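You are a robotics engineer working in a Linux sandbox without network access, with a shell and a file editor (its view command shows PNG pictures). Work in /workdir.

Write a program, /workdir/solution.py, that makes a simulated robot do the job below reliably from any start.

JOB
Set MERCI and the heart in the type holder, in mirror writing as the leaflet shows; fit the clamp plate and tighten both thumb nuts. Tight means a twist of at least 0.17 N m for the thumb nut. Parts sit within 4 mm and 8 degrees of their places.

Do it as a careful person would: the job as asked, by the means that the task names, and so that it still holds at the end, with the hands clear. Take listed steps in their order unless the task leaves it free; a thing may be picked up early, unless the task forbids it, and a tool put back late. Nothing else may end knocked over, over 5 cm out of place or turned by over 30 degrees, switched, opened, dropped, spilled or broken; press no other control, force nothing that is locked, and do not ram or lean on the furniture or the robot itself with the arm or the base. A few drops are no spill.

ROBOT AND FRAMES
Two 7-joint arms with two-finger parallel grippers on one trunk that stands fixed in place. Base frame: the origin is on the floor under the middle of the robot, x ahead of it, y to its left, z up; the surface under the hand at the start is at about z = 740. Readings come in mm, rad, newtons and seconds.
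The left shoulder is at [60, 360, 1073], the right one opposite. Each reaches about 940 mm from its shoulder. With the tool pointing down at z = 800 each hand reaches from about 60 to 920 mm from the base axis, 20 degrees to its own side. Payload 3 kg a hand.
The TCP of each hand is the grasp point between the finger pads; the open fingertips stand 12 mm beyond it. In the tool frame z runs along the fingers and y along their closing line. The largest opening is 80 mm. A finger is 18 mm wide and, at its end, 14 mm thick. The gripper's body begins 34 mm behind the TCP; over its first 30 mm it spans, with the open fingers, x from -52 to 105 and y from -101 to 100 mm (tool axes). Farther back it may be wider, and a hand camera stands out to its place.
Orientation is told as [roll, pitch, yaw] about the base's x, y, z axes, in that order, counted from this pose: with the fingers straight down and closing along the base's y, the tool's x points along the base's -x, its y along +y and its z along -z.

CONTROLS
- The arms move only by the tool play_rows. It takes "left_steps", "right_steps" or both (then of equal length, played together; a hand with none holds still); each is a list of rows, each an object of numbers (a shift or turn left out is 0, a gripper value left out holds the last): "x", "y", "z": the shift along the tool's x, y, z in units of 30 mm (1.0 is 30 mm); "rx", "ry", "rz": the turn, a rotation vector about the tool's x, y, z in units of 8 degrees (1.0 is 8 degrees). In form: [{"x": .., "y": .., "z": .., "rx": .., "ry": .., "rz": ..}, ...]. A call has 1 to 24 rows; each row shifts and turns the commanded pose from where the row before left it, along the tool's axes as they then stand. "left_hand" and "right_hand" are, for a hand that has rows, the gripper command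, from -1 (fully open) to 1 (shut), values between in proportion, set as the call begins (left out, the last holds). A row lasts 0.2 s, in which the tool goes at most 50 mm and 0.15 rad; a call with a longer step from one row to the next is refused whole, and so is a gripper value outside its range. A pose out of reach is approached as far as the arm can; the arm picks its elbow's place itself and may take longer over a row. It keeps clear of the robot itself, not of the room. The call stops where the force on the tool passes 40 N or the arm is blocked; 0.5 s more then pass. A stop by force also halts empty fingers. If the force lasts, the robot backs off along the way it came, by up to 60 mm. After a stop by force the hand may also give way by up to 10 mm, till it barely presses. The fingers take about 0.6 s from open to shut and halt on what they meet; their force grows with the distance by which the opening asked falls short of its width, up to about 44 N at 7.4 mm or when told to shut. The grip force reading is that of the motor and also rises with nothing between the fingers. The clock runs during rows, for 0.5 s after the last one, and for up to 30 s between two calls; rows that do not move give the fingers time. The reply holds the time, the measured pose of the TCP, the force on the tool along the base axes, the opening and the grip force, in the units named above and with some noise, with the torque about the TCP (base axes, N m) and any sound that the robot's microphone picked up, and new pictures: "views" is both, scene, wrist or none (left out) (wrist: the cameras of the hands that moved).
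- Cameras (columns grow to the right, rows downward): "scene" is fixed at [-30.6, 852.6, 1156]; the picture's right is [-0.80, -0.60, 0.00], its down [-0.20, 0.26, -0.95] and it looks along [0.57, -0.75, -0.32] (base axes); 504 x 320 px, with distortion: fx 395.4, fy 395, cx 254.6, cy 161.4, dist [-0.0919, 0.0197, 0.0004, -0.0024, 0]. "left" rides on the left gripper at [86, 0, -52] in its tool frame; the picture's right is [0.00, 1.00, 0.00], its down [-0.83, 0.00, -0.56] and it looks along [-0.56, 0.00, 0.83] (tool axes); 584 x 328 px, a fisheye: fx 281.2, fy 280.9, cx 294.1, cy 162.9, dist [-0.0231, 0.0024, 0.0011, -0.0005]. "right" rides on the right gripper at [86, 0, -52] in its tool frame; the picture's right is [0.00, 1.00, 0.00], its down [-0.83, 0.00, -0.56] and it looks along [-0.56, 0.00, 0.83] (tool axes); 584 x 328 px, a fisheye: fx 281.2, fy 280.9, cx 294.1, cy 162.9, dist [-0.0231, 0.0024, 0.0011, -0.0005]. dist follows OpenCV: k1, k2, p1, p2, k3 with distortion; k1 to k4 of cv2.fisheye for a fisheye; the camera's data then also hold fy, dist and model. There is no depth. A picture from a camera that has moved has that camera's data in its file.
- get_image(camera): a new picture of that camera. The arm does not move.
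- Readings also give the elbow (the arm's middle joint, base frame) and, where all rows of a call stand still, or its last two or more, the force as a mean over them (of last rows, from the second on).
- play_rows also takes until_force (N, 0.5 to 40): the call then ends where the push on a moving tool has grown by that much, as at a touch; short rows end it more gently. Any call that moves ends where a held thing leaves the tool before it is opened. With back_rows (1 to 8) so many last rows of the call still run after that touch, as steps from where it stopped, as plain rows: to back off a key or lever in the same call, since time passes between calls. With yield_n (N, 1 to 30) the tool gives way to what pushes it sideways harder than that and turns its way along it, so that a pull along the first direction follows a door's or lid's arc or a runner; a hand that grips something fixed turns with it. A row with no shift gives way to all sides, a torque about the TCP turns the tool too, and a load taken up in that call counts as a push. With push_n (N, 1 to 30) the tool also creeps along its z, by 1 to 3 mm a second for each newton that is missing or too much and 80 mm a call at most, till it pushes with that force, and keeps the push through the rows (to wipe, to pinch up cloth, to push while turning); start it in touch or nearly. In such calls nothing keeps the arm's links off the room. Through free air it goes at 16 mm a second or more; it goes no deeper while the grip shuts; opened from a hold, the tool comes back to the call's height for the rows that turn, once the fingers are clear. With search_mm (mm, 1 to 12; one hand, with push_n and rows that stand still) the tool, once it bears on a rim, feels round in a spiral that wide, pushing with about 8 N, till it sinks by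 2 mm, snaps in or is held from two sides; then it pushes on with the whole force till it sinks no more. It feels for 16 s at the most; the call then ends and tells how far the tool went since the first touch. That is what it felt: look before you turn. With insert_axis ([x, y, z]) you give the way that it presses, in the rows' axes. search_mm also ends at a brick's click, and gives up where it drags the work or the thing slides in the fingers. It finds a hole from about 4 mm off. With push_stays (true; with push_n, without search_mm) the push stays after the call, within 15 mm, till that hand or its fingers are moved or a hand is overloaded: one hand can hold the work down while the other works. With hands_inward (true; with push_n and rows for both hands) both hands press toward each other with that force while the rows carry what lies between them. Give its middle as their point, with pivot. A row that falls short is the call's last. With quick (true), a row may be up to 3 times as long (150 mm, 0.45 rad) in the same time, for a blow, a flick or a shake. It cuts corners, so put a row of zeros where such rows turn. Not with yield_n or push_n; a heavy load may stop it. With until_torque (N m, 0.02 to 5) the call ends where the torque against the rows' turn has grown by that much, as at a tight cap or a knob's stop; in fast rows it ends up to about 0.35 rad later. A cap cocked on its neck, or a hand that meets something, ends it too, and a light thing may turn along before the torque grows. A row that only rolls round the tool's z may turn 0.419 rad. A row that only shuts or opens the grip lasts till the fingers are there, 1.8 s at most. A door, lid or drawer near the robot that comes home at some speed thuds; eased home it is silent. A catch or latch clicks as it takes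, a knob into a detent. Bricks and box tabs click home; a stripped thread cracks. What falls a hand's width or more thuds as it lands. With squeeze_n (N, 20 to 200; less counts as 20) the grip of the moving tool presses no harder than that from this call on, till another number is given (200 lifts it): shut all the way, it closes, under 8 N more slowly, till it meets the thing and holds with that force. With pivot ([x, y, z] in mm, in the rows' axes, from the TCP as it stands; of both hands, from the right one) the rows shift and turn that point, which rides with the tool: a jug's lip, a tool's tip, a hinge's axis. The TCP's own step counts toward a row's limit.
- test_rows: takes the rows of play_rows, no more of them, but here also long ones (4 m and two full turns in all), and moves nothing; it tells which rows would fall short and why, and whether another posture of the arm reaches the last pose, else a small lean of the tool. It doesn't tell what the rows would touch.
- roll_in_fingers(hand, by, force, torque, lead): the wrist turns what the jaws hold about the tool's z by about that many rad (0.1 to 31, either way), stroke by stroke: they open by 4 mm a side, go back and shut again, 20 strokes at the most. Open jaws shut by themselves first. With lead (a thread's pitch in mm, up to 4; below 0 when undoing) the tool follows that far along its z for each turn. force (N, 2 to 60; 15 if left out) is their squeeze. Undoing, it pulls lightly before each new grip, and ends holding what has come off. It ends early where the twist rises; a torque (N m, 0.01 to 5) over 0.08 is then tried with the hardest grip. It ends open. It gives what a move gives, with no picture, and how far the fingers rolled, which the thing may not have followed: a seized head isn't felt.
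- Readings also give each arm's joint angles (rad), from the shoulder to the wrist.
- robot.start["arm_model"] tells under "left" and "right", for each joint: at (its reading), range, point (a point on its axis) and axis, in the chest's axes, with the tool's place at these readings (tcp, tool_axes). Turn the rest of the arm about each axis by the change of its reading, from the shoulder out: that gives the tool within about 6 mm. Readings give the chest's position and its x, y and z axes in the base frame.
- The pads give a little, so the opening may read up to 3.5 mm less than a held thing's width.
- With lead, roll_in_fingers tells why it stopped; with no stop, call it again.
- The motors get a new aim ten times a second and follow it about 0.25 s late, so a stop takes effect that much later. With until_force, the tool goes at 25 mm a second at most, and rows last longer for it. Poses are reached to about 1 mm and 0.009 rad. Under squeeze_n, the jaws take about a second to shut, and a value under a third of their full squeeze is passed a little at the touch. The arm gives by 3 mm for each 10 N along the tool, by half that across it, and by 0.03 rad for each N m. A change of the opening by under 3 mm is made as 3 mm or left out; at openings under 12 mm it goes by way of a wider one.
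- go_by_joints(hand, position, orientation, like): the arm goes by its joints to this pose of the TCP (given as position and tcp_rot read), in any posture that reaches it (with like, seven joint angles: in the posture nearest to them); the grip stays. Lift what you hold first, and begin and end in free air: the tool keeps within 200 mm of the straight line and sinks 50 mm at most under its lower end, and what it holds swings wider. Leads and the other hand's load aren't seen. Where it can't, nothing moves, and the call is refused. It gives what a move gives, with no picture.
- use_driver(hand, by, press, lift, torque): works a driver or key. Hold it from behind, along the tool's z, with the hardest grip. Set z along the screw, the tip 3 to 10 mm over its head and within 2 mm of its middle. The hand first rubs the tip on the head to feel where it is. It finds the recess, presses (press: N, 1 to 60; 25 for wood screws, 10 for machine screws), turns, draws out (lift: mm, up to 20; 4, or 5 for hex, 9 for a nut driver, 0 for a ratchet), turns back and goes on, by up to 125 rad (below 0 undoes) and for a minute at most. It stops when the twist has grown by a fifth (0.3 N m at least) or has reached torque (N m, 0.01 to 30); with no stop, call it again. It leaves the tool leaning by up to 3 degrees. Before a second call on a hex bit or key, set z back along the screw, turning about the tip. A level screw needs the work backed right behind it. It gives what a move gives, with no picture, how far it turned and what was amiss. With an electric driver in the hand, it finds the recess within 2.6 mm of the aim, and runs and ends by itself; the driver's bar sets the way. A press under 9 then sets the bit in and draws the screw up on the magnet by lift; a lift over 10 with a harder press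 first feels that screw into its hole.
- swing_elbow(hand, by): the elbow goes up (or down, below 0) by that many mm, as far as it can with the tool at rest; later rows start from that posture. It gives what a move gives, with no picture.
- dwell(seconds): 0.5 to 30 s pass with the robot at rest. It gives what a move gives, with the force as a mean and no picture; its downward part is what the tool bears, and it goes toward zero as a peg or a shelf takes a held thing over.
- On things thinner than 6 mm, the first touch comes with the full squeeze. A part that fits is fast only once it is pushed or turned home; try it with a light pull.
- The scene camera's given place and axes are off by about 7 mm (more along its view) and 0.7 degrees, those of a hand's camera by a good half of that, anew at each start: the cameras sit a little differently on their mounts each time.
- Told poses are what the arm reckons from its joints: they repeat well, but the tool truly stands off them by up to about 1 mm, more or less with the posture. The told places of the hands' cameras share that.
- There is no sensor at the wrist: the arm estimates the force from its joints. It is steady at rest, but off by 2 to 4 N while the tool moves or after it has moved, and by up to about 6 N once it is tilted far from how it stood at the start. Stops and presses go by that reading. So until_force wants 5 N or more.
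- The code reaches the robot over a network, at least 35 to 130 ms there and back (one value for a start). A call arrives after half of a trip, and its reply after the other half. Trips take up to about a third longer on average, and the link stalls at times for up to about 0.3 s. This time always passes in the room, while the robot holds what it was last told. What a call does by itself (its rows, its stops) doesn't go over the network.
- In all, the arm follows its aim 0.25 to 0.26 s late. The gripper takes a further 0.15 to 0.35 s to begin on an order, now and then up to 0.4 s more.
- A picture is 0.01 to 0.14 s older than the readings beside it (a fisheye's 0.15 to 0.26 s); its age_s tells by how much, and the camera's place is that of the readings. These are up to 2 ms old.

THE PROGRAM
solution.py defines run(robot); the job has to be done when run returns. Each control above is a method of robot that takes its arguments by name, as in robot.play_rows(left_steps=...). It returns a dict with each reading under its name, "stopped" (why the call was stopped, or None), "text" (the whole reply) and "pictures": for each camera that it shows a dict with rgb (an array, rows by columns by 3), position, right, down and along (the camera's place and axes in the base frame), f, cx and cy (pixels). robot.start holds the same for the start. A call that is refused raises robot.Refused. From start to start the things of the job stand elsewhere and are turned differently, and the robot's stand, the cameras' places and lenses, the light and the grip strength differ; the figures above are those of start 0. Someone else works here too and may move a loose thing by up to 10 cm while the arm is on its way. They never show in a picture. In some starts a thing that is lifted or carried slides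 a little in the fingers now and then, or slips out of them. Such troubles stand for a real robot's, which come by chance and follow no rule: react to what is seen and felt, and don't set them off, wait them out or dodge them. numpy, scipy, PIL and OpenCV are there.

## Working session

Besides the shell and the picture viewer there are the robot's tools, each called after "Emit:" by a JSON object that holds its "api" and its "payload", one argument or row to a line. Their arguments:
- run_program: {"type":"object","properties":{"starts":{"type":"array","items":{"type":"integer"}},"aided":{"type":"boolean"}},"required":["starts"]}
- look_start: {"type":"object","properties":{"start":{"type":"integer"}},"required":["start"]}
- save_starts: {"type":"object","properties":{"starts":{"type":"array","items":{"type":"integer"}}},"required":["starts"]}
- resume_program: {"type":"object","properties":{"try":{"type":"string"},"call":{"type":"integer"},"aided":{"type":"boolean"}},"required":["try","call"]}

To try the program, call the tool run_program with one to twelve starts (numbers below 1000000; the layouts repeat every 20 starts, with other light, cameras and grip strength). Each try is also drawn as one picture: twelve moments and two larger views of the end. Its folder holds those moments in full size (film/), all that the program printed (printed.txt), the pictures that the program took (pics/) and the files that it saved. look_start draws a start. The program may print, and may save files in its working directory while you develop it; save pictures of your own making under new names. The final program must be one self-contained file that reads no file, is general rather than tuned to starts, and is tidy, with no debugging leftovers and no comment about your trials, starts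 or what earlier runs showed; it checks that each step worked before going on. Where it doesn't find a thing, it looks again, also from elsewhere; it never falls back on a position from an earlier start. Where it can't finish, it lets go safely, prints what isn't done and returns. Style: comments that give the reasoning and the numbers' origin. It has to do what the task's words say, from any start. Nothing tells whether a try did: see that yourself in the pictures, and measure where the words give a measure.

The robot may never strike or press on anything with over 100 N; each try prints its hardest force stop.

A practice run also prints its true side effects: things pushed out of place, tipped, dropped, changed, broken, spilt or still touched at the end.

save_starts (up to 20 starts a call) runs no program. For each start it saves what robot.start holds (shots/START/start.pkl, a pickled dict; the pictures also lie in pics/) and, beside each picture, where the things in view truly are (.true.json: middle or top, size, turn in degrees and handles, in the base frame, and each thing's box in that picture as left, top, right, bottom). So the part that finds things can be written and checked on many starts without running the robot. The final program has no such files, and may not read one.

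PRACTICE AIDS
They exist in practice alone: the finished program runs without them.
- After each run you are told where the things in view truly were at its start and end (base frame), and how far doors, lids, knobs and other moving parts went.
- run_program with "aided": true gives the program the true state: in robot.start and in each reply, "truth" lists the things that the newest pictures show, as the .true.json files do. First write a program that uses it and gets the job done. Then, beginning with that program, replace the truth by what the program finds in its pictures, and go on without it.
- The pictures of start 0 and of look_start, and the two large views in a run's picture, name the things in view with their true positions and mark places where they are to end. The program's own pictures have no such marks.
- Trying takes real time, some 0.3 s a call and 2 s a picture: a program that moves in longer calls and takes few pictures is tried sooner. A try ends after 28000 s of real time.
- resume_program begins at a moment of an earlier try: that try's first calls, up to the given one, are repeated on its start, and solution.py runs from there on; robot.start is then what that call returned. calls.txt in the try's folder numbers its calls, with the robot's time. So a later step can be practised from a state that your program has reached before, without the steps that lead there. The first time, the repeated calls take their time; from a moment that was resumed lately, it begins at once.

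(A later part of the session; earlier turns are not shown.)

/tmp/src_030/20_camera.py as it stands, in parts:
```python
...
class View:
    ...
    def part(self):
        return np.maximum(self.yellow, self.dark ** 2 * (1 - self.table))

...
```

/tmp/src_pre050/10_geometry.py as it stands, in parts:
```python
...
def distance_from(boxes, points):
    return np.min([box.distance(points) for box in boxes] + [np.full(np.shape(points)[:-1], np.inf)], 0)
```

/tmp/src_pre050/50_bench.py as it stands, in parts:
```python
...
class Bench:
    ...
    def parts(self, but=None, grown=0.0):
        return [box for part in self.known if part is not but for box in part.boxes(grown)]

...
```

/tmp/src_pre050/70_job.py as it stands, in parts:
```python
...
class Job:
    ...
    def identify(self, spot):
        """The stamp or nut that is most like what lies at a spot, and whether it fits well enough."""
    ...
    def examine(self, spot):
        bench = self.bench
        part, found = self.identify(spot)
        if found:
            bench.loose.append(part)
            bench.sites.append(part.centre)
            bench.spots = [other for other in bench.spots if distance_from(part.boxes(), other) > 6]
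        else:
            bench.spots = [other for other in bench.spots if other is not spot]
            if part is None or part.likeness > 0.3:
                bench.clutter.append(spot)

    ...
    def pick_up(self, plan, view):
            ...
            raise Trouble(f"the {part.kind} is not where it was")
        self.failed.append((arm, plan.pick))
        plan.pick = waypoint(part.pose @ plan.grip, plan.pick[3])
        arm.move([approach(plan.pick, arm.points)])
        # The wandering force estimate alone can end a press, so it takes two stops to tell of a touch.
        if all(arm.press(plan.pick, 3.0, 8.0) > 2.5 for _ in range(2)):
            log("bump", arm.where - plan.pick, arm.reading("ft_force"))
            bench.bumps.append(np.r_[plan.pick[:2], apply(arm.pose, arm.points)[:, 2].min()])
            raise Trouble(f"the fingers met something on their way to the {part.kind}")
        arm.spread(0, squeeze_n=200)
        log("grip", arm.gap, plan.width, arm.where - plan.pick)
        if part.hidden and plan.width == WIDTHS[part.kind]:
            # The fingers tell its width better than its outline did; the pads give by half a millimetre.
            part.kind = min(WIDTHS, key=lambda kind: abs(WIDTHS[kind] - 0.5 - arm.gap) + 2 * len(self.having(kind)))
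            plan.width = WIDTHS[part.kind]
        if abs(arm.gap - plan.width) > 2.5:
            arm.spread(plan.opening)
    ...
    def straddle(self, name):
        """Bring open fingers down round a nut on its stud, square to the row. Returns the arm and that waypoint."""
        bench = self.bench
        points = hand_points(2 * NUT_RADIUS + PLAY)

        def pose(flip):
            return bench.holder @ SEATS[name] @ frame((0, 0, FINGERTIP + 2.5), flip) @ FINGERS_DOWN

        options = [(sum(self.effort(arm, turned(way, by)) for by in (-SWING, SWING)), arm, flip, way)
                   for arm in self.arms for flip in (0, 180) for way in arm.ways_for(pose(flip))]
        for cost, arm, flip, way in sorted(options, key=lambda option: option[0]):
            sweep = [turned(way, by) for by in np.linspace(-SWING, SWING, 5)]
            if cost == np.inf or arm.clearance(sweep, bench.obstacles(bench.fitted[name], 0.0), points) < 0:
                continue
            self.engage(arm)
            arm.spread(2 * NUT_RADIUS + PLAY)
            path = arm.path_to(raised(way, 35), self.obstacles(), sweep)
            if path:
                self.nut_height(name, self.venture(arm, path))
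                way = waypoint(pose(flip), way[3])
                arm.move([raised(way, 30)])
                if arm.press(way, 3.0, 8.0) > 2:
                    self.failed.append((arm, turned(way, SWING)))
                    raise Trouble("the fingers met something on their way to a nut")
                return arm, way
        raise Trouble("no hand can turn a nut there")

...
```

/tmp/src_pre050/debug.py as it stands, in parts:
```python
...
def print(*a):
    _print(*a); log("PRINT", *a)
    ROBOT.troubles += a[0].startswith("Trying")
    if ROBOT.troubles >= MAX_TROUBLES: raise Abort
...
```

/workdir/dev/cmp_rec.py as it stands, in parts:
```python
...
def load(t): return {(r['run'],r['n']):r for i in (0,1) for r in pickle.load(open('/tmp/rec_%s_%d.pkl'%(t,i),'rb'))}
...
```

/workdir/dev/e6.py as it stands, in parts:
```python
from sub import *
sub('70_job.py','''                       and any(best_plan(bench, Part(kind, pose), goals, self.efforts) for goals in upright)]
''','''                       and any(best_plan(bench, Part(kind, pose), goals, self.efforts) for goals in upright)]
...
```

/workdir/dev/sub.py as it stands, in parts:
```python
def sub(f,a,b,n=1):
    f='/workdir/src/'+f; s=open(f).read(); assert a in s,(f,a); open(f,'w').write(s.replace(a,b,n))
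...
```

```bash
cd /workdir/dev; python3 - <<'E'
import pickle,numpy as np
R=[r for i in (0,1) for r in pickle.load(open('/tmp/rec_new_%d.pkl'%i,'rb'))]
def good(r): return r['found'] and np.linalg.norm(r['c']-r['tc'])<3.5 and abs(r['tilt']-r['tt'])<12 and (r['kind']==r['true'] or not r['named'])
for r in sorted(R,key=lambda r:(r['run'],r['n'])):
    if not good(r): print(r['run'],r['n'],r['views'],r['true'],r['tc'],r['tt'],'->',r['kind'],r['found'],'d %.1f tilt %.0f e %.2f l %.2f m %.2f'%(np.linalg.norm(r['c']-r['tc']),r['tilt'],r['e'],r['l'],r['m']))
E
```

```text
031_start54 242 2 nut [460.0, -339.0, 749.0] 18 -> nut False d 4.1 tilt 0 e 0.21 l 0.11 m 0.72
031_start54 319 2 nut [460.0, -339.0, 749.0] 18 -> L False d 4.6 tilt 0 e 0.28 l 0.01 m 0.42
046_start87 220 2 nut [286.0, -348.0, 750.0] 23 -> nut False d 2.2 tilt 180 e 0.57 l 0.01 m 0.70
046_start87 244 2 I [441.0, 305.0, 745.0] 90 -> nut False d 6.0 tilt 0 e 0.14 l 0.00 m 0.31
046_start87 315 2 nut [286.0, -348.0, 750.0] 23 -> nut False d 0.4 tilt 26 e 0.20 l 0.11 m 0.99
046_start87 342 2 I [441.0, 305.0, 745.0] 90 -> nut False d 2.6 tilt 68 e 0.40 l 0.00 m 0.00
046_start87 488 2 I [441.0, 305.0, 745.0] 90 -> nut False d 2.8 tilt 90 e 0.27 l 0.00 m 0.00
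046_start87 646 2 I [441.0, 305.0, 745.0] 90 -> nut False d 6.1 tilt 0 e 0.18 l 0.00 m 0.38
046_start87 654 2 nut [286.0, -348.0, 750.0] 23 -> nut False d 0.9 tilt 28 e 0.12 l 0.19 m 0.99
046_start87 793 2 I [441.0, 305.0, 745.0] 90 -> nut False d 2.4 tilt 90 e 0.25 l 0.00 m 0.00
046_start87 801 2 nut [286.0, -348.0, 750.0] 23 -> nut False d 0.6 tilt 26 e 0.00 l 0.19 m 0.98
046_start87 940 2 I [441.0, 305.0, 745.0] 90 -> nut False d 2.7 tilt 68 e 0.40 l 0.00 m 0.00
046_start87 948 2 nut [286.0, -348.0, 750.0] 23 -> nut False d 1.7 tilt 180 e 0.60 l 0.00 m 0.71
046_start87 1096 2 I [441.0, 305.0, 745.0] 90 -> nut False d 2.8 tilt 90 e 0.33 l 0.00 m 0.00
046_start87 1104 2 nut [286.0, -348.0, 750.0] 23 -> nut False d 0.6 tilt 27 e 0.00 l 0.08 m 0.99
046_start87 1244 2 I [441.0, 305.0, 745.0] 90 -> nut False d 2.5 tilt 90 e 0.24 l 0.00 m 0.00
046_start87 1252 2 nut [286.0, -348.0, 750.0] 23 -> nut False d 0.7 tilt 27 e 0.10 l 0.17 m 0.98
046_start92 857 4 nut [332.0, 102.0, 745.0] 180 -> nut True d 0.6 tilt 0 e 0.98 l 0.80 m 0.91
047_start107 297 2 nut [286.0, -347.0, 750.0] 23 -> nut False d 1.4 tilt 21 e 0.00 l 0.15 m 0.99
047_start107 321 2 I [440.0, 305.0, 745.0] 90 -> nut False d 2.8 tilt 90 e 0.20 l 0.00 m 0.00
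047_start107 326 2 E [228.0, 83.0, 751.0] 99 -> L False d 84.2 tilt 0 e 0.08 l 0.00 m 0.06
047_start94 68 4 nut [460.0, -339.0, 749.0] 18 -> nut False d 3.0 tilt 146 e 0.36 l 0.00 m 0.84
048_start103 258 4 E [581.0, -425.0, 751.0] 99 -> L False d 1.6 tilt 98 e 0.39 l 0.66 m 0.03
049_start127 224 2 E [217.0, -30.0, 751.0] 99 -> heart False d 31.9 tilt 98 e 0.03 l 0.61 m 0.00
049_start127 333 4 E [216.0, -29.0, 751.0] 99 -> E False d 6.1 tilt 98 e 0.43 l 0.60 m 0.00
049_start127 403 4 E [217.0, -29.0, 751.0] 99 -> heart False d 12.8 tilt 17 e 0.27 l 0.50 m 0.28
049_start127 416 2 nut [286.0, -348.0, 750.0] 23 -> nut False d 5.2 tilt 0 e 0.39 l 0.08 m 0.65
049_start127 440 2 I [441.0, 305.0, 745.0] 90 -> nut False d 3.4 tilt 90 e 0.26 l 0.00 m 0.00
049_start127 500 4 E [217.0, -29.0, 751.0] 99 -> heart False d 34.9 tilt 90 e 0.05 l 0.55 m -0.14
049_start127 543 2 I [441.0, 305.0, 745.0] 90 -> nut False d 2.6 tilt 65 e 0.38 l 0.00 m 0.00
049_start127 628 4 E [217.0, -29.0, 751.0] 99 -> heart False d 13.1 tilt 17 e 0.26 l 0.49 m 0.17
049_start127 712 2 I [441.0, 305.0, 745.0] 90 -> nut False d 2.5 tilt 90 e 0.19 l 0.00 m 0.00
049_start127 724 2 nut [286.0, -348.0, 750.0] 23 -> nut False d 0.2 tilt 24 e 0.00 l 0.00 m 0.99
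049_start127 799 4 E [217.0, -29.0, 751.0] 99 -> heart False d 12.6 tilt 15 e 0.29 l 0.50 m 0.32
049_start127 881 2 I [441.0, 305.0, 745.0] 90 -> nut False d 4.8 tilt 90 e 0.41 l 0.00 m 0.00
049_start127 893 2 nut [286.0, -348.0, 750.0] 23 -> nut False d 2.3 tilt 180 e 0.62 l 0.08 m 0.65
049_start127 974 4 E [217.0, -29.0, 751.0] 99 -> M False d 11.0 tilt 63 e 0.30 l 0.58 m 0.39
049_start127 1061 2 I [441.0, 305.0, 745.0] 90 -> nut False d 2.1 tilt 71 e 0.36 l 0.00 m 0.00
049_start127 1072 2 nut [286.0, -348.0, 750.0] 23 -> nut False d 2.1 tilt 180 e 0.58 l 0.07 m 0.67
049_start127 1145 4 E [217.0, -29.0, 751.0] 99 -> E True d 2.2 tilt 86 e 0.72 l 0.65 m 0.31
```

```bash
cd /workdir; cat src/30_things.py; sed -n 1,192p src/50_bench.py
```

```text
# ----------------------------------------------------------------------------- the things

# All sizes were measured in close pictures and by touch. Every frame has its origin in the thing's underside.


class Steel(Box):
    """A piece that can't be taken for a stamp, except where it is as black as a stamp's face."""


# The holder: x runs along the slot, y toward the handle.
SLOT_LENGTH, SLOT_FLOOR, RIM, STUD_X, STUD_TIP = 96.0, 12.0, 19.5, 68.5, 35.0
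HEAD = Steel((-86, 86), (-23.75, 23.75), (0, RIM))      # its body as a whole
HANDLE = [Box((-4, 4), (23, 55), (6, 14)), Box((-10, 10), (50, 126), (0, 20))]
HOLDER = Shape([Box((-86, 86), (-23.75, 23.75), (0, SLOT_FLOOR)), *HANDLE]
               + [Box((-86, 86), y, (0, RIM)) for y in ((-23.75, -12.9), (12.9, 23.75))]
               + [Box(x, (-23.75, 23.75), (0, RIM)) for x in ((-86, -48.1), (48.1, 86))]
               + [Box((x - 3, x + 3), (-3, 3), (RIM, STUD_TIP)) for x in (-STUD_X, STUD_X)],
               [rectangle(86, 23.75, RIM), rectangle(48.1, 12.9, RIM)]
               + [[(x, -23.75, 0), (x, 23.75, 0)] for x in (-86, 86)]
               + [circle(2.6, STUD_TIP, x) for x in (-STUD_X, STUD_X)])
ROW = Box((-50, 50), (-14, 14), (SLOT_FLOOR, 41))       # round the slot and the stamps in it
HOLDER_PATTERN = {
    "other": ([(-86, 86, -23, 23)], [(-86, 86, 27, 42), (-86, 86, -42, -27), (-110, -89, -30, 30), (89, 110, -30, 30)]),
    "brown": ([(-7, 7, 58, 120)], [(-26, -14, 58, 120), (14, 26, 58, 120)])}

PLATE_THICKNESS, RIB_TOP = 5.0, 14.0
PLATE = Shape([Steel((-84, 84), y, (0, PLATE_THICKNESS)) for y in ((10, 20), (-20, -10))]
              + [Steel(x, (-20, 20), (0, PLATE_THICKNESS)) for x in ((-84, -48.5), (48.5, 84))],
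              [line for z in (0, PLATE_THICKNESS) for line in (rectangle(84, 20, z), rectangle(48.5, 10, z)[::-1])],
              dark=True)
RIBS = Box((-60, 60), (-32, 32), (-RIB_TOP, -1))     # round the two that carry it on its rest
# The plate is black, but grey where it mirrors a lamp.
PLATE_PATTERN = dict.fromkeys(("dark", "grey"), (
    [(-84, 84, 10, 20), (-84, 84, -20, -10), (-84, -49, -10, 10), (49, 84, -10, 10)],
    [(-44, 44, -6, 6), (-84, 84, 25, 33), (-84, 84, -33, -25), (-100, -88, -20, 20), (88, 100, -20, 20)]))

# A leaflet is an A3 sheet that leans back on a stand; its frame lies in the middle of its lower edge.
SHEET = frame(roll=63.2)
LEAFLET = Shape([Box((-210, 210), (0, 297), (-130, 0), SHEET)],
                [apply(SHEET, [(-210, 200, 0), (-210, 0, 0), (210, 0, 0), (210, 200, 0)])], 8.0)
LEAFLET_PATTERN = {"paper": ([(-210, 210, 3, 24)], [(-210, 210, -20, -3), (-240, -214, 0, 24), (214, 240, 0, 24)])}


def pads(gap):
    """The edges of the black finger pads that the hand's own camera sees, in tool axes."""
    lines = []
    for side in (1, -1):
        for line in ([(8.8, 9.4, -3.5), (8.8, 9.3, 9)], [(8.8, 8, 9.9), (8.8, 2.5, 9.8)],
                     [(-9.2, 2.5, -4.9), (-9.2, 8, -4.9)]):
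            lines.append([(x, side * (gap / 2 + y), z) for x, y, z in line][::side])
    return Shape([], lines, 1.0, dark=True)


def calibrate(eye, views):
    """Correct a camera's mount by the finger pads in its views, and tell what share of their edges fits.

    This ties the camera to the true fingers, which is what counts for gripping and fitting. It takes two
    different openings to tell the pads' distance from how much blur widens them.
    """
    best, best_mount = 0.0, eye.told
    # The told mount is off by up to 9 mm, which is 25 px at the pads: so the fit may need another beginning.
    for shift in sorted(itertools.product((-10, -5, 0, 5, 10), repeat=3), key=np.linalg.norm):
        eye.mount = eye.told @ frame(shift)
        for reach in (14, 10, 7, 5, 4, 3, 2, 2):
            # The turn, up to 0.6 degrees, is freed once the pads are near; they don't show that about the closing line.
            leeway = np.r_[5, 5, 5, 1e-5, [0.004 if reach < 6 else 1e-5] * 2, 0.5]
            found = [Edges(pads(view.gap), view.tool, view, reach, on_hand=True) for view in views]
            terms = [(np.c_[e.by_mount, np.ones(e.count)], e, 0.6 * reach) for e in found]
            eye.mount = eye.mount @ nudge(solve(terms, np.r_[step_between(eye.told, eye.mount), 0], leeway))
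        if agreement(found) > best:
            best, best_mount = agreement(found), eye.mount
        if best > 0.95:
            break
    eye.mount = best_mount
    return best


# ----------------------------------------------------------------------------- the table

BOARD = TABLE + 6                                       # the top of the type board and of the plate's rest

# From the +x end of the slot, every letter's top toward the handle: that is the leaflet's mirror writing.
WORD = ("M", "E", "R", "C", "I", "heart")
SPARES = [kind for kind in WIDTHS if kind not in WORD]
NUTS = ("nut 1", "nut 2")
# A nut slides 4 mm over the stud's tip and then runs down a thread of 1 mm pitch to the plate.
NUT_STARTED, NUT_HOME, PITCH = STUD_TIP - 4, RIM + PLATE_THICKNESS, 1.0
# More of the plate's edges than this show only where it truly is.
PLAINLY = 0.75


def seats():
    """Where each part is to end in the holder. The letters stand close; the heart has the 3.5 mm that are left over."""
    places, end = {}, SLOT_LENGTH / 2
    for name in WORD[:-1]:
        places[name] = (end - WIDTHS[name] / 2, 0, SLOT_FLOOR)
        end -= WIDTHS[name]
    places[WORD[-1]] = ((end - SLOT_LENGTH / 2) / 2, 0, SLOT_FLOOR)
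    places["plate"] = (0, 0, RIM)
    places.update(zip(NUTS, [(x, 0, NUT_HOME) for x in (STUD_X, -STUD_X)]))
    return {name: frame(place) for name, place in places.items()}


SEATS = seats()


def doubtful(views, points):
    """How many points may lie inside something: they show in the views, but never against the table or over a board."""
    seen, free = np.zeros((2, len(points)), bool)
    for view in views if len(points) else ():
        here, pixels = view.sees(points), view.project(points)
        seen |= here
        table, wood = (sample(view.looks[material], pixels) for material in ("table", "wood"))
        free |= here & (table + wood * (points[:, 2] > BOARD + 0.5) > 0.5)
    return int(np.sum(seen & ~free))


class Bench:
    """What is known of the table and of the things on it."""

    def __init__(self, views):
        self.first_views = views
        self.views = views          # the latest survey
        self.holder = None
        self.ribs = []
        self.fitted = {}            # the parts in the holder, by the names of their seats
        self.loose = []             # the other parts that have been recognised
        self.spots = []             # places with something of brass that has not been looked at closely
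        self.clutter = []           # and those where it was neither a stamp nor a nut
        self.sites = []             # and all those where it was one
        self.bumps = []             # where and how high the fingertips met something on their way down
        points = grid((120, 600), (-500, 500), TABLE)
        self.front = points[0, np.argmax(np.median(chart(views, points, "table"), 0) > 0), 0]
        # The table is 700 mm deep. A wall stands behind it, and reels 60 mm high along its last 130 mm.
        self.fixtures = [Box((self.front + depth, 1500), (-1500, 1500), (0, top))
                         for depth, top in ((-10, TABLE), (555, TABLE + 70), (680, 2000))]
        self.leaflets = []
        for score, pose in match(views, grid((self.front + 250, self.front + 560), (-1150, 1150), TABLE),
                                 LEAFLET_PATTERN, np.arange(-130, -49, 2.5)):
            if score > 0.5 and all(apart(pose, other) > 400 for other in self.leaflets):
                self.leaflets.append(align([LEAFLET], pose, views, ON_LEVEL)[0])

    def furniture(self, leaflet_margin=14.0):
        """The table first, then what stands on it for good. A leaflet's place is known to about 3 mm."""
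        return self.fixtures + [box for pose in self.leaflets for box in LEAFLET.at(pose, leaflet_margin)]

    def area(self, z):
        return grid((self.front - 20, self.front + 600), (-800, 800), z)

    @property
    def known(self):
        return [*self.fitted.values(), *self.loose]

    def move_holder(self, pose):
        for part in self.fitted.values():
            part.pose = pose @ inverse(self.holder) @ part.pose
        self.holder = pose

    def parts(self, but=None, grown=0.0):
        return [box for part in self.known if part is not but for box in part.boxes(grown)]

    def levels(self, place):
        """The heights that a stamp or nut may rest on at a place."""
        on_holder = HEAD.at(self.holder).distance(np.r_[place[:2], TABLE + 1]) < 0
        return TABLE + np.array([SLOT_FLOOR, RIM, NUT_HOME]) if on_holder else np.array([TABLE, BOARD])

    def neighbours(self, place, but=None):
        """The boxes of known things that can show right beside a place; one is the dark beyond the table's edge."""
        boxes = self.parts(but, 0.8) + [box.at(self.holder, 1.0) for box in HANDLE] + [HEAD.at(self.holder)]
        boxes.append(Steel((-1000, self.front + 5), (-1500, 1500), (0, TABLE - 1)))
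        return [box for box in boxes if box.distance(place) < 80]

    def obstacles(self, but=None, margin=2.0, leaflet_margin=14.0):
        boxes = self.furniture(leaflet_margin)
        if self.holder is None:
            return boxes
        boxes += [Box((-16, 16), (-16, 16), (0, 36), frame((*spot[:2], TABLE))) for spot in self.spots + self.clutter]
        return boxes + self.ribs + HOLDER.at(self.holder, margin) + self.parts(but, margin) + [
            # The work places to either side hold things up to 140 mm high, 730 mm or more from the holder.
            Box((0, 1500), y + self.holder[1, 3], (0, TABLE + 160)) for y in np.array([(-2000, -680), (680, 2000)])]

    def fit_holder(self, views, plated, hidden, shift=0):
        """The holder's pose in close views, and the share of its edges that show there."""
        hidden = self.parts(self.fitted.get("plate")) + list(hidden)
        # The plate's edges run right beside the holder's, so both are fitted together.
        plate = PLATE.moved(SEATS["plate"])
        shapes, start = [HOLDER] + plated * [plate], self.holder @ frame((shift, 0, 0))
        # A wide search finds a holder that was pushed aside, but it can be led astray by the edges of a shadow.
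        wide = align(shapes, start, views, ON_LEVEL, (12, 8, 5, 3, 2), hidden)
        narrow = align(shapes, start, views, ON_LEVEL, (4, 3, 2), hidden)
        pose, share = wide if wide[1] > narrow[1] + 0.02 else narrow
        if plated:
            # The plate has some play across the row.
            across = ON_LEVEL * (0.003, 1, 1, 1, 1, 1)
            pose, _ = align([HOLDER], pose, views, across, (3, 2), hidden + plate.at(pose, 0.8))
        return pose, share

    def holder_places(self):
        """Where the holder may be: (score, pose), the likeliest first. It is before the robot, and moves little."""
        points = grid((self.front, self.front + 560), (-420, 420), TABLE + 16)
        places = [(score + 0.2 * (self.holder is not None and apart(pose, self.holder) < 130), pose)
                  for score, pose in match(self.views, points, HOLDER_PATTERN, range(0, 360, 5))]
        return best_of(places, 3)

    def plate_places(self):
        """Where the plate may be, the likeliest first: on its rest, on the table or on top of the stamps."""
        places = []
        for z in (RIB_TOP, 0, SLOT_FLOOR + LETTER_TOP):
            found = match(self.views, self.area(TABLE + z + PLATE_THICKNESS), PLATE_PATTERN, range(0, 180, 5))
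            places += [(score, frame((0, 0, z)) @ pose) for score, pose in found[:2]]
        return [pose for _, pose in best_of(places, 4)]

    def fit_plate(self, views, pose):
        """The plate as it lies in close views of a place, or None. A dropped one may lean or hang on something."""
        neighbours, fits = self.neighbours(pose[:3, 3]), []
        others = [(frame((0, 0, TABLE + z - pose[2, 3])) @ pose, y, roll)
                  for z, y, roll in itertools.product((10, 24, 38), (0, -10, 10), (0, -40, 40))]
        for start, y, roll in [(pose, 0, 0)] + others:
            plate = Part("plate", start @ frame((0, y, 0), roll=roll), views)
            plate.refit(views, neighbours)
            plate.refit(views, neighbours, ALL)
            sunk = -distance_from(neighbours, apply(plate.pose, PLATE.points)).min()
            if max(sunk, TABLE - plate.bottom) < 4:
                fits.append((plate.likeness, plate))
                if plate.likeness > PLAINLY:
                    break
        for _, plate in best_of(fits, 1):
            flat = Part("plate", rested("plate", plate.pose), views)
            flat.settle((TABLE, BOARD, TABLE + RIB_TOP), neighbours)
            # Its tilt is told to about 2 degrees: it is taken to lean only where that is more or fits clearly better.
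            return plate if plate.likeness + 0.04 * tilt_of(plate.pose) > flat.likeness + 0.2 else flat

    def find_spots(self):
        """Forget the parts that the survey no longer shows in their place, and list the other small yellow things."""
        self.loose = [part for part in self.loose
                      if part.kind == "plate" or chart(self.views, part.centre[None, None], "part")[0, 0] > 0]
        head, known = HEAD.at(self.holder), [box.at(self.holder) for box in HANDLE]
        known += [box for part in self.known if part.kind != "plate" for box in part.boxes()]
        radius = np.linalg.norm(grid((-27, 28), (-27, 28), 0), axis=-1)
        disc, ring = radius < 7, (radius > 20) & (radius < 28)
        kernel = (disc / disc.sum() - ring / ring.sum()).astype(np.float32) / 2
        self.spots, self.clutter = [], []
        # The lower plane cuts whatever lies on the table or on a board, the upper one what lies on the holder.
        for z, reach in ((TABLE + 10, 620), (TABLE + 27, 15)):
            points = self.area(z)
            yellow = chart(self.views, points, "yellow")
            yellow[distance_from(known, points) < 8] = -1
            for at in peaks(cv2.filter2D(yellow, -1, kernel, borderType=cv2.BORDER_REPLICATE), 0.4, 12):
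                place = points[at]
                if 0 < head.distance(place) < reach and distance_from(self.furniture(8)[1:], place) > -4 \
                        and all(np.hypot(*(place - spot)[:2]) > 17 for spot in self.spots):
                    self.spots.append(place)
        self.spots.sort(key=lambda spot: np.linalg.norm(spot - self.holder[:3, 3]))

    def free_places(self, part):
        """Places on the bare table with room for a part and the hand, some way apart, near the holder first."""
        points = self.area(TABLE)
        things = self.obstacles(part, leaflet_margin=60)[1:]
        bare = (chart(self.views, points, "table") > 0.3) & (distance_from(things, points + 10 * UP) > 0)
        room = CELL * cv2.distanceTransform(np.pad(bare, 1).astype(np.uint8), cv2.DIST_L2, 5)[1:-1, 1:-1]
        spare = room - (90 if part.kind == "plate" else 42)
        score = np.minimum(spare, 33) - 0.1 * np.linalg.norm(points - self.holder[:3, 3], axis=-1) - 1000 * (spare < 0)
        places = []
        while len(places) < 10 and score.max() > -500:
            places.append(points[np.unravel_index(np.argmax(score), score.shape)])
            score[np.linalg.norm(points - places[-1], axis=-1) < 70] = -1000
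        return places
```

```bash
cd /workdir/dev; python3 - <<'E'
from sub import *
sub('70_job.py','''        part, found = self.identify(spot)
        if found:
''','''        part, found = self.identify(spot)
        if found and distance_from(bench.parts(), part.centre) > 0:
''')
sub('70_job.py','the fingers met something on their way to the {part.kind}','the fingers did not get down to the {part.kind}')
sub('70_job.py','the fingers met something on their way to a nut','the fingers did not get down round a nut')
E
cd ..; cat src/debug.py | head -60; ./build.sh; python3 -c "import solution"
```

```text
import pickle, time
K = np.r_[1, 1, 1, 57.3, 57.3, 57.3]
KEPT = []
def yaw_of(pose): return np.degrees(np.arctan2(pose[1, 0], pose[0, 0]))
T0 = time.time()
MAX_TROUBLES = 30
MAX_REAL = 4500
DROP_RATE, MAX_DROPS, DROP_SEED = 0.25, 2, 5
DROP_KINDS, DROP_ROWS = (), (1, 26)
OVER = {}
STOP_AT = None
FAKE = (0, 0)
class Abort(Exception): pass
def fmt(a):
    if isinstance(a, (float, np.floating)): return "%.2f" % a
    if isinstance(a, np.ndarray): return "[" + " ".join("%.1f" % v for v in a.ravel()) + "]"
    return str(a)
def log(*a):
    with open("log.txt", "a") as f: f.write("%4d %5.0f " % (ROBOT.n, ROBOT.t) + " ".join(map(fmt, a)) + "\n")
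    if a[0] == "STEP" and STOP_AT and a[1].startswith(STOP_AT): raise Abort
_view_init = View.__init__
def _init(self, eye, tool, gap, picture):
    _view_init(self, eye, tool, gap, picture)
    self.i, self.truth = ROBOT.pics - 1, ROBOT.last.get("truth")
    self.n, self.side = ROBOT.n, [k for k, p in ROBOT.last["pictures"].items() if p is picture][0]
View.__init__ = _init
def keep(tag, part, views, ref, boxes=()):
    KEPT.append(dict(tag=tag, n=ROBOT.n, kind=part and part.kind, pose=part and part.pose.copy(), ref=ref, boxes=[(b.low, b.high, b.pose) for b in boxes],
                     views=[dict(i=v.i, truth=v.truth, n=v.n, side=v.side, tool=v.tool, gap=v.gap, eye=dict(v.eye.__dict__)) for v in views]))
class Spy:
    pics = 0
    def __init__(self, robot): self.r, self.n, self.t, self.troubles, self.spent = robot, 0, 0, 0, 0
    drops, plan, count = 0, None, 0
    def inject(self, f, name, k):
        """practice only: let go of a carried part at a random row"""
        plan = JOB.carrying
        if not DROP_RATE or plan is None or name != "play_rows" or JOB.stale: return f(**k)
        if plan is not self.plan:
            self.plan = plan
            self.count = int(self.rng.integers(*DROP_ROWS)) if self.rng.random() < DROP_RATE and (not DROP_KINDS or plan.part.kind in DROP_KINDS) and self.drops < MAX_DROPS else 10 ** 6
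        side = plan.arm.side; rows = k[side + "_steps"]
        if "until_force" in k or "push_n" in k: self.count = 10 ** 6
        if self.count > len(rows):
            self.count -= len(rows); return f(**k)
        f(**{side + "_steps": rows[:self.count]}); self.count = 10 ** 6; self.drops += 1
        r = f(**{side + "_steps": [{}], side + "_hand": 1 - (plan.width + 5) / 40})
        log("INJECTED DROP", plan.part.kind, np.array(r[side + "_position"]), "holder frame", apply(inverse(JOB.bench.holder), r[side + "_position"]))
        r = f(**{side + "_steps": [{}], side + "_hand": 1}); self.n += 2
        return dict(r, stopped="injected drop")
    def __getattr__(self, name):
        f = getattr(self.r, name)
        if name in ("start", "Refused"): return f
        def g(**k):
            self.n += 1
            if time.time() - T0 > MAX_REAL: raise Abort
            t0 = time.time(); r = self.inject(f, name, k); self.spent += time.time() - t0
            self.t = r.get("t", self.t) or self.t; self.last = r; self.pics += len(r.get('pictures') or ())
            if name == "test_rows" and "fall short" in r["text"]: log("   test:", list(k)[0][:5], r["text"][:300].replace("\n", " "))
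            if r.get("stopped") and "until_force" not in k: log("   stopped:", name, r["stopped"])
2368 solution.py
```

```bash
cd /workdir; sed -i 's/DROP_RATE, MAX_DROPS, DROP_SEED = 0.25, 2, 5/DROP_RATE, MAX_DROPS, DROP_SEED = 0.25, 2, 6/' src/debug.py; ./build.sh; rm -rf /tmp/src_050; cp -r src /tmp/src_050
```

```text
2368 solution.py
```

Emit:
{"api": "run_program", "payload": {
  "starts": [113,114,115,116,118,120,147],
  "aided": true
}}

```text
start 113: the program ran to its end; ended at 1611 s after 674 calls; force stops 0; side effects: none; picture: runs/050_start113/film.png
truly, at the start (base frame, mm): type holder middle [466.0, 2.0, 757.0], turned -86.0 degrees; heart stamp middle [544.0, 400.0, 754.0], turned -147.0 degrees; letter i stamp middle [326.0, -54.0, 754.0], turned -32.0 degrees; letter c stamp middle [686.0, 230.0, 754.0], turned -26.0 degrees; letter r stamp middle [567.0, 251.0, 754.0], turned 119.0 degrees; letter e stamp middle [538.0, 141.0, 754.0], turned 8.0 degrees; letter m stamp middle [530.0, 201.0, 754.0], turned -162.0 degrees; clamp plate middle [505.0, -292.0, 756.0], turned -100.0 degrees; thumb nut middle [362.0, -233.0, 746.0], turned -78.0 degrees; thumb nut middle [546.0, -152.0, 746.0], turned -164.0 degrees; leaflet middle [707.0, -45.0, 873.0], turned -88.0 degrees; clamp rest middle [476.0, -286.0, 747.0], turned -100.0 degrees; letter l stamp middle [486.0, 209.0, 760.0], turned -90.0 degrees; letter a stamp middle [424.0, 261.0, 760.0], turned -90.0 degrees; type board middle [455.0, 235.0, 743.0], turned -90.0 degrees; small flower middle [434.0, 577.0, 758.0], turned -22.0 degrees
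truly, at the end (base frame, mm): type holder middle [467.0, 0.0, 757.0], turned -87.0 degrees; heart stamp middle [415.0, 33.0, 766.0], turned -87.0 degrees; letter i stamp middle [416.0, 16.0, 766.0], turned -87.0 degrees; letter c stamp middle [417.0, 3.0, 766.0], turned -87.0 degrees; letter r stamp middle [417.0, -12.0, 766.0], turned -87.0 degrees; letter e stamp middle [418.0, -25.0, 766.0], turned -87.0 degrees; letter m stamp middle [419.0, -41.0, 766.0], turned -87.0 degrees; clamp plate middle [417.0, -3.0, 762.0], turned -87.0 degrees; thumb nut middle [412.0, 65.0, 770.0], turned -43.0 degrees; thumb nut middle [420.0, -71.0, 770.0], turned 136.0 degrees; small flower middle [367.0, 609.0, 758.0], turned -73.0 degrees; new bead middle [428.0, -691.0, 757.0], turned -90.0 degrees; small flower middle [434.0, 642.0, 758.0], turned -39.0 degrees; end knob middle [428.0, -637.0, 755.0], turned -90.0 degrees; small flower middle [368.0, 543.0, 758.0], turned -56.0 degrees; small peg board middle [400.0, 610.0, 750.0], turned -90.0 degrees
Trying to set the stamp E: the left arm was injected drop.
Trying to set the stamp I: the left arm was injected drop.
Done: the type is set and clamped.

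start 114: the program ran to its end; ended at 2039 s after 888 calls; force stops 0; side effects: none; picture: runs/050_start114/film.png
truly, at the start (base frame, mm): type holder middle [599.0, -95.0, 757.0], turned -93.0 degrees; heart stamp middle [575.0, 368.0, 754.0], turned 145.0 degrees; letter i stamp middle [547.0, 105.0, 760.0], turned 47.0 degrees; letter c stamp middle [747.0, 323.0, 754.0], turned 51.0 degrees; letter r stamp middle [687.0, 107.0, 754.0], turned 38.0 degrees; letter e stamp middle [429.0, 253.0, 754.0], turned 88.0 degrees; letter m stamp middle [468.0, 70.0, 754.0], turned -83.0 degrees; clamp plate middle [561.0, -331.0, 756.0], turned -96.0 degrees; thumb nut middle [473.0, -99.0, 746.0], turned -80.0 degrees; thumb nut middle [460.0, -339.0, 749.0], turned -156.0 degrees; clamp rest middle [531.0, -328.0, 747.0], turned -96.0 degrees; letter a stamp middle [543.0, 172.0, 760.0], turned -89.0 degrees; type board middle [575.0, 147.0, 743.0], turned -89.0 degrees; letter l stamp middle [606.0, 121.0, 760.0], turned -89.0 degrees; leaflet middle [836.0, 11.0, 873.0], turned -94.0 degrees; small flower middle [468.0, 493.0, 758.0], turned -56.0 degrees
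truly, at the end (base frame, mm): type holder middle [597.0, -98.0, 757.0], turned -93.0 degrees; heart stamp middle [549.0, -60.0, 766.0], turned -93.0 degrees; letter i stamp middle [548.0, -76.0, 766.0], turned -93.0 degrees; letter c stamp middle [548.0, -90.0, 766.0], turned -93.0 degrees; letter r stamp middle [547.0, -104.0, 766.0], turned -93.0 degrees; letter e stamp middle [547.0, -118.0, 766.0], turned -93.0 degrees; letter m stamp middle [546.0, -133.0, 766.0], turned -93.0 degrees; clamp plate middle [548.0, -97.0, 762.0], turned -93.0 degrees; thumb nut middle [550.0, -28.0, 770.0], turned -84.0 degrees; thumb nut middle [544.0, -164.0, 770.0], turned 131.0 degrees; end knob middle [528.0, -687.0, 755.0], turned -90.0 degrees; small bead middle [528.0, -633.0, 754.0], turned -90.0 degrees; new bead middle [528.0, -741.0, 757.0], turned -90.0 degrees; small bead middle [528.0, -579.0, 754.0], turned -90.0 degrees; bead peg board middle [555.0, -660.0, 747.0], turned -90.0 degrees; cracked bead middle [582.0, -687.0, 757.0], turned -90.0 degrees
Trying to set the stamp M: the left arm was stopped in row 11 (left hand): the held thing left the tool; the commanded pose is now the measured one.
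Trying to set the stamp M: the right arm was injected drop.
Trying to set the stamp R: the left arm was injected drop.
Trying to set the stamp I: the left arm was stopped in row 3 (left hand): the held thing left the tool; the commanded pose is now the measured one.
Done: the type is set and clamped.

start 115: the program ran to its end; ended at 1995 s after 813 calls; force stops 0; side effects: none; picture: runs/050_start115/film.png
truly, at the start (base frame, mm): type holder middle [480.0, -15.0, 757.0], turned -90.0 degrees; heart stamp middle [333.0, 37.0, 754.0], turned 22.0 degrees; letter i stamp middle [264.0, 292.0, 754.0], turned -47.0 degrees; letter c stamp middle [373.0, 98.0, 754.0], turned -77.0 degrees; letter r stamp middle [303.0, 250.0, 754.0], turned -121.0 degrees; letter e stamp middle [502.0, 242.0, 754.0], turned -31.0 degrees; letter m stamp middle [562.0, 178.0, 754.0], turned 40.0 degrees; clamp plate middle [468.0, -276.0, 756.0], turned -82.0 degrees; thumb nut middle [489.0, -146.0, 746.0], turned 96.0 degrees; thumb nut middle [294.0, -206.0, 746.0], turned -53.0 degrees; letter a stamp middle [374.0, 261.0, 760.0], turned -90.0 degrees; letter l stamp middle [436.0, 209.0, 760.0], turned -90.0 degrees; type board middle [405.0, 235.0, 743.0], turned -90.0 degrees; small flower middle [317.0, 543.0, 758.0], turned -56.0 degrees; leaflet middle [688.0, -77.0, 873.0], turned -87.0 degrees; small flower middle [384.0, 577.0, 758.0], turned -22.0 degrees
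truly, at the end (base frame, mm): type holder middle [479.0, -12.0, 757.0], turned -90.0 degrees; heart stamp middle [428.0, 25.0, 766.0], turned -90.0 degrees; letter i stamp middle [429.0, 7.0, 766.0], turned -90.0 degrees; letter c stamp middle [429.0, -6.0, 766.0], turned -90.0 degrees; letter r stamp middle [429.0, -21.0, 766.0], turned -90.0 degrees; letter e stamp middle [429.0, -34.0, 766.0], turned -90.0 degrees; letter m stamp middle [429.0, -50.0, 766.0], turned -90.0 degrees; clamp plate middle [430.0, -12.0, 762.0], turned -90.0 degrees; thumb nut middle [429.0, -80.0, 770.0], turned -30.0 degrees; thumb nut middle [428.0, 56.0, 770.0], turned -72.0 degrees; small flower middle [317.0, 675.0, 758.0], turned -90.0 degrees; new bead middle [378.0, -691.0, 757.0], turned -90.0 degrees; small flower middle [384.0, 642.0, 758.0], turned -39.0 degrees; small flower middle [317.0, 609.0, 758.0], turned -73.0 degrees; end knob middle [378.0, -637.0, 755.0], turned -90.0 degrees; keychain bar middle [415.0, -820.0, 814.0], turned -90.0 degrees
Trying to set the stamp M: the left arm was injected drop.
Trying to set the stamp E: the right arm was injected drop.
Done: the type is set and clamped.

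start 116: the program ran to its end; ended at 1839 s after 793 calls; force stops 0; side effects: none; picture: runs/050_start116/film.png
truly, at the start (base frame, mm): type holder middle [516.0, -15.0, 757.0], turned -13.0 degrees; heart stamp middle [497.0, 140.0, 754.0], turned 64.0 degrees; letter i stamp middle [518.0, 383.0, 754.0], turned -160.0 degrees; letter c stamp middle [455.0, 346.0, 754.0], turned -38.0 degrees; letter r stamp middle [511.0, 289.0, 747.0], turned -157.0 degrees; letter e stamp middle [445.0, 111.0, 754.0], turned -66.0 degrees; letter m stamp middle [397.0, 156.0, 754.0], turned 12.0 degrees; clamp plate middle [542.0, -245.0, 756.0], turned -112.0 degrees; thumb nut middle [647.0, -106.0, 746.0], turned 93.0 degrees; thumb nut middle [703.0, -145.0, 746.0], turned -36.0 degrees; clamp rest middle [514.0, -234.0, 747.0], turned -112.0 degrees; letter a stamp middle [567.0, 245.0, 760.0], turned -83.0 degrees; type board middle [601.0, 224.0, 743.0], turned -83.0 degrees; letter l stamp middle [635.0, 202.0, 760.0], turned -83.0 degrees; small flower middle [467.0, 543.0, 758.0], turned -56.0 degrees; leaflet middle [845.0, 72.0, 873.0], turned -88.0 degrees
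truly, at the end (base frame, mm): type holder middle [520.0, -18.0, 757.0], turned -16.0 degrees; heart stamp middle [472.0, -57.0, 766.0], turned -16.0 degrees; letter i stamp middle [487.0, -61.0, 766.0], turned 164.0 degrees; letter c stamp middle [500.0, -65.0, 766.0], turned -16.0 degrees; letter r stamp middle [515.0, -69.0, 766.0], turned -16.0 degrees; letter e stamp middle [527.0, -72.0, 766.0], turned -16.0 degrees; letter m stamp middle [542.0, -76.0, 766.0], turned -16.0 degrees; clamp plate middle [507.0, -66.0, 762.0], turned 164.0 degrees; thumb nut middle [441.0, -48.0, 770.0], turned 62.0 degrees; thumb nut middle [572.0, -85.0, 770.0], turned -163.0 degrees; small flower middle [467.0, 675.0, 758.0], turned -90.0 degrees; small flower middle [467.0, 609.0, 758.0], turned -73.0 degrees; small flower middle [467.0, 543.0, 758.0], turned -56.0 degrees; new bead middle [528.0, -691.0, 757.0], turned -90.0 degrees; small flower middle [534.0, 642.0, 758.0], turned -39.0 degrees; end knob middle [528.0, -637.0, 755.0], turned -90.0 degrees
Trying to set the stamp M: the right arm was injected drop.
Trying to set the stamp M: the right arm was stopped in row 3 (right hand): the held thing left the tool; the commanded pose is now the measured one.
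Trying to set the stamp R: the right arm was injected drop.
Trying to put thumb nut 2 on its stud: the right arm was stopped in row 4 (right hand): the held thing left the tool; the commanded pose is now the measured one.
Done: the type is set and clamped.

start 118: the program ran to its end; ended at 1919 s after 795 calls; force stops 0; side effects: none; picture: runs/050_start118/film.png
truly, at the start (base frame, mm): type holder middle [544.0, 6.0, 757.0], turned -86.0 degrees; heart stamp middle [487.0, 449.0, 758.0], turned -169.0 degrees; letter i stamp middle [402.0, 42.0, 754.0], turned -16.0 degrees; letter c stamp middle [371.0, 347.0, 754.0], turned -138.0 degrees; letter r stamp middle [535.0, 185.0, 754.0], turned -151.0 degrees; letter e stamp middle [389.0, 179.0, 754.0], turned 125.0 degrees; letter m stamp middle [591.0, 147.0, 754.0], turned 94.0 degrees; clamp plate middle [451.0, -201.0, 756.0], turned -70.0 degrees; thumb nut middle [572.0, -159.0, 746.0], turned 5.0 degrees; thumb nut middle [406.0, -16.0, 746.0], turned 70.0 degrees; letter l stamp middle [556.0, 303.0, 760.0], turned -90.0 degrees; letter a stamp middle [494.0, 355.0, 760.0], turned -90.0 degrees; type board middle [525.0, 329.0, 743.0], turned -90.0 degrees; clamp rest middle [423.0, -211.0, 747.0], turned -70.0 degrees; spacer bead middle [532.0, -479.0, 750.0], turned -90.0 degrees; small bead middle [478.0, -479.0, 754.0], turned -90.0 degrees
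truly, at the end (base frame, mm): type holder middle [544.0, 5.0, 757.0], turned -86.0 degrees; heart stamp middle [492.0, 38.0, 766.0], turned -86.0 degrees; letter i stamp middle [493.0, 22.0, 766.0], turned -86.0 degrees; letter c stamp middle [493.0, 8.0, 766.0], turned -87.0 degrees; letter r stamp middle [495.0, -6.0, 766.0], turned -87.0 degrees; letter e stamp middle [495.0, -20.0, 766.0], turned -87.0 degrees; letter m stamp middle [496.0, -35.0, 766.0], turned -87.0 degrees; clamp plate middle [494.0, 2.0, 762.0], turned -87.0 degrees; thumb nut middle [498.0, -66.0, 770.0], turned -116.0 degrees; thumb nut middle [489.0, 70.0, 770.0], turned 56.0 degrees; small flower middle [418.0, 659.0, 758.0], turned -73.0 degrees; small flower middle [417.0, 725.0, 758.0], turned -90.0 degrees; small flower middle [418.0, 593.0, 758.0], turned -56.0 degrees; small flower middle [484.0, 692.0, 758.0], turned -39.0 degrees; keychain bar middle [515.0, -770.0, 814.0], turned -90.0 degrees; new bead middle [478.0, -641.0, 757.0], turned -90.0 degrees
Trying to set the stamp M: not all stamps and nuts were found.
Trying to set the stamp R: the right arm was injected drop.
Trying to set the stamp C: the left arm was injected drop.
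Done: the type is set and clamped.

start 120: the program ran to its end; ended at 2429 s after 1029 calls; force stops 0; side effects: none; picture: runs/050_start120/film.png
truly, at the start (base frame, mm): type holder middle [425.0, 50.0, 757.0], turned 175.0 degrees; heart stamp middle [608.0, 388.0, 754.0], turned -32.0 degrees; letter i stamp middle [516.0, 157.0, 745.0], turned 161.0 degrees; letter c stamp middle [374.0, 367.0, 748.0], turned -144.0 degrees; letter r stamp middle [326.0, 371.0, 754.0], turned 9.0 degrees; letter e stamp middle [569.0, 151.0, 754.0], turned 7.0 degrees; letter m stamp middle [357.0, 241.0, 754.0], turned -110.0 degrees; clamp plate middle [399.0, -195.0, 756.0], turned -93.0 degrees; thumb nut middle [465.0, -220.0, 746.0], turned -122.0 degrees; thumb nut middle [560.0, 4.0, 746.0], turned -81.0 degrees; leaflet middle [715.0, 33.0, 873.0], turned -85.0 degrees; clamp rest middle [369.0, -194.0, 747.0], turned -93.0 degrees; letter a stamp middle [424.0, 311.0, 760.0], turned -90.0 degrees; type board middle [455.0, 285.0, 743.0], turned -90.0 degrees; letter l stamp middle [486.0, 259.0, 760.0], turned -90.0 degrees; small flower middle [368.0, 593.0, 758.0], turned -56.0 degrees
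truly, at the end (base frame, mm): type holder middle [424.0, 49.0, 757.0], turned 173.0 degrees; heart stamp middle [466.0, 95.0, 766.0], turned 173.0 degrees; letter i stamp middle [451.0, 96.0, 766.0], turned 173.0 degrees; letter c stamp middle [437.0, 98.0, 766.0], turned 173.0 degrees; letter r stamp middle [421.0, 100.0, 766.0], turned 173.0 degrees; letter e stamp middle [408.0, 101.0, 766.0], turned 173.0 degrees; letter m stamp middle [392.0, 103.0, 766.0], turned 173.0 degrees; clamp plate middle [430.0, 98.0, 762.0], turned -7.0 degrees; thumb nut middle [362.0, 107.0, 770.0], turned 115.0 degrees; thumb nut middle [497.0, 91.0, 770.0], turned -90.0 degrees; keychain bar middle [465.0, -770.0, 814.0], turned -90.0 degrees; new bead middle [428.0, -641.0, 757.0], turned -90.0 degrees; small peg board middle [400.0, 660.0, 750.0], turned -90.0 degrees; end knob middle [428.0, -587.0, 755.0], turned -90.0 degrees; large bead middle [482.0, -641.0, 757.0], turned -90.0 degrees; cracked bead middle [482.0, -587.0, 757.0], turned -90.0 degrees
Trying to set the stamp M: the left arm was injected drop.
Trying to set the stamp M: the right arm was injected drop.
Trying to set the stamp I: the right arm was stopped in row 4 (right hand): the held thing left the tool; the commanded pose is now the measured one.
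Trying to set the stamp I: the right arm was stopped in row 11 (right hand): the held thing left the tool; the commanded pose is now the measured one.
Trying to fit the clamp plate: the plate is not where it was.
Done: the type is set and clamped.

start 147: the program ran to its end; ended at 2166 s after 918 calls; force stops 0; side effects: none; picture: runs/050_start147/film.png
truly, at the start (base frame, mm): type holder middle [316.0, -73.0, 757.0], turned -86.0 degrees; heart stamp middle [517.0, 184.0, 754.0], turned 6.0 degrees; letter i stamp middle [441.0, 305.0, 745.0], turned 141.0 degrees; letter c stamp middle [465.0, 55.0, 754.0], turned 103.0 degrees; letter r stamp middle [481.0, -115.0, 754.0], turned 81.0 degrees; letter e stamp middle [276.0, 131.0, 760.0], turned -140.0 degrees; letter m stamp middle [492.0, 123.0, 754.0], turned -63.0 degrees; clamp plate middle [372.0, -304.0, 756.0], turned -69.0 degrees; thumb nut middle [524.0, -258.0, 746.0], turned -52.0 degrees; thumb nut middle [286.0, -348.0, 750.0], turned 100.0 degrees; leaflet middle [686.0, -111.0, 873.0], turned -94.0 degrees; twine reel middle [820.0, -470.0, 770.0], turned 20.0 degrees; letter l stamp middle [365.0, 189.0, 760.0], turned -101.0 degrees; clamp rest middle [344.0, -315.0, 747.0], turned -69.0 degrees; type board middle [340.0, 221.0, 743.0], turned -101.0 degrees; letter a stamp middle [314.0, 252.0, 760.0], turned -101.0 degrees
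truly, at the end (base frame, mm): type holder middle [318.0, -77.0, 757.0], turned -86.0 degrees; heart stamp middle [265.0, -45.0, 766.0], turned -86.0 degrees; letter i stamp middle [266.0, -61.0, 766.0], turned -86.0 degrees; letter c stamp middle [268.0, -74.0, 766.0], turned -86.0 degrees; letter r stamp middle [269.0, -89.0, 766.0], turned -86.0 degrees; letter e stamp middle [270.0, -103.0, 766.0], turned -86.0 degrees; letter m stamp middle [271.0, -118.0, 766.0], turned -86.0 degrees; clamp plate middle [269.0, -81.0, 762.0], turned 94.0 degrees; thumb nut middle [273.0, -148.0, 770.0], turned -113.0 degrees; thumb nut middle [263.0, -13.0, 770.0], turned 93.0 degrees; end knob middle [378.0, -687.0, 755.0], turned -90.0 degrees; small bead middle [378.0, -633.0, 754.0], turned -90.0 degrees; new bead middle [378.0, -741.0, 757.0], turned -90.0 degrees; cracked bead middle [432.0, -687.0, 757.0], turned -90.0 degrees; small bead middle [378.0, -579.0, 754.0], turned -90.0 degrees; small bead middle [432.0, -633.0, 754.0], turned -90.0 degrees
Trying to set the stamp R: the right arm was stopped in row 4 (right hand): the held thing left the tool; the commanded pose is now the measured one.
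Trying to set the stamp R: the R did not go in.
Trying to set the stamp heart: the left arm was injected drop.
Trying to fit the clamp plate: the right arm was injected drop.
Trying to fit the clamp plate: the right arm was stopped in row 3 (right hand): the held thing left the tool; the commanded pose is now the measured one.
Done: the type is set and clamped.
```

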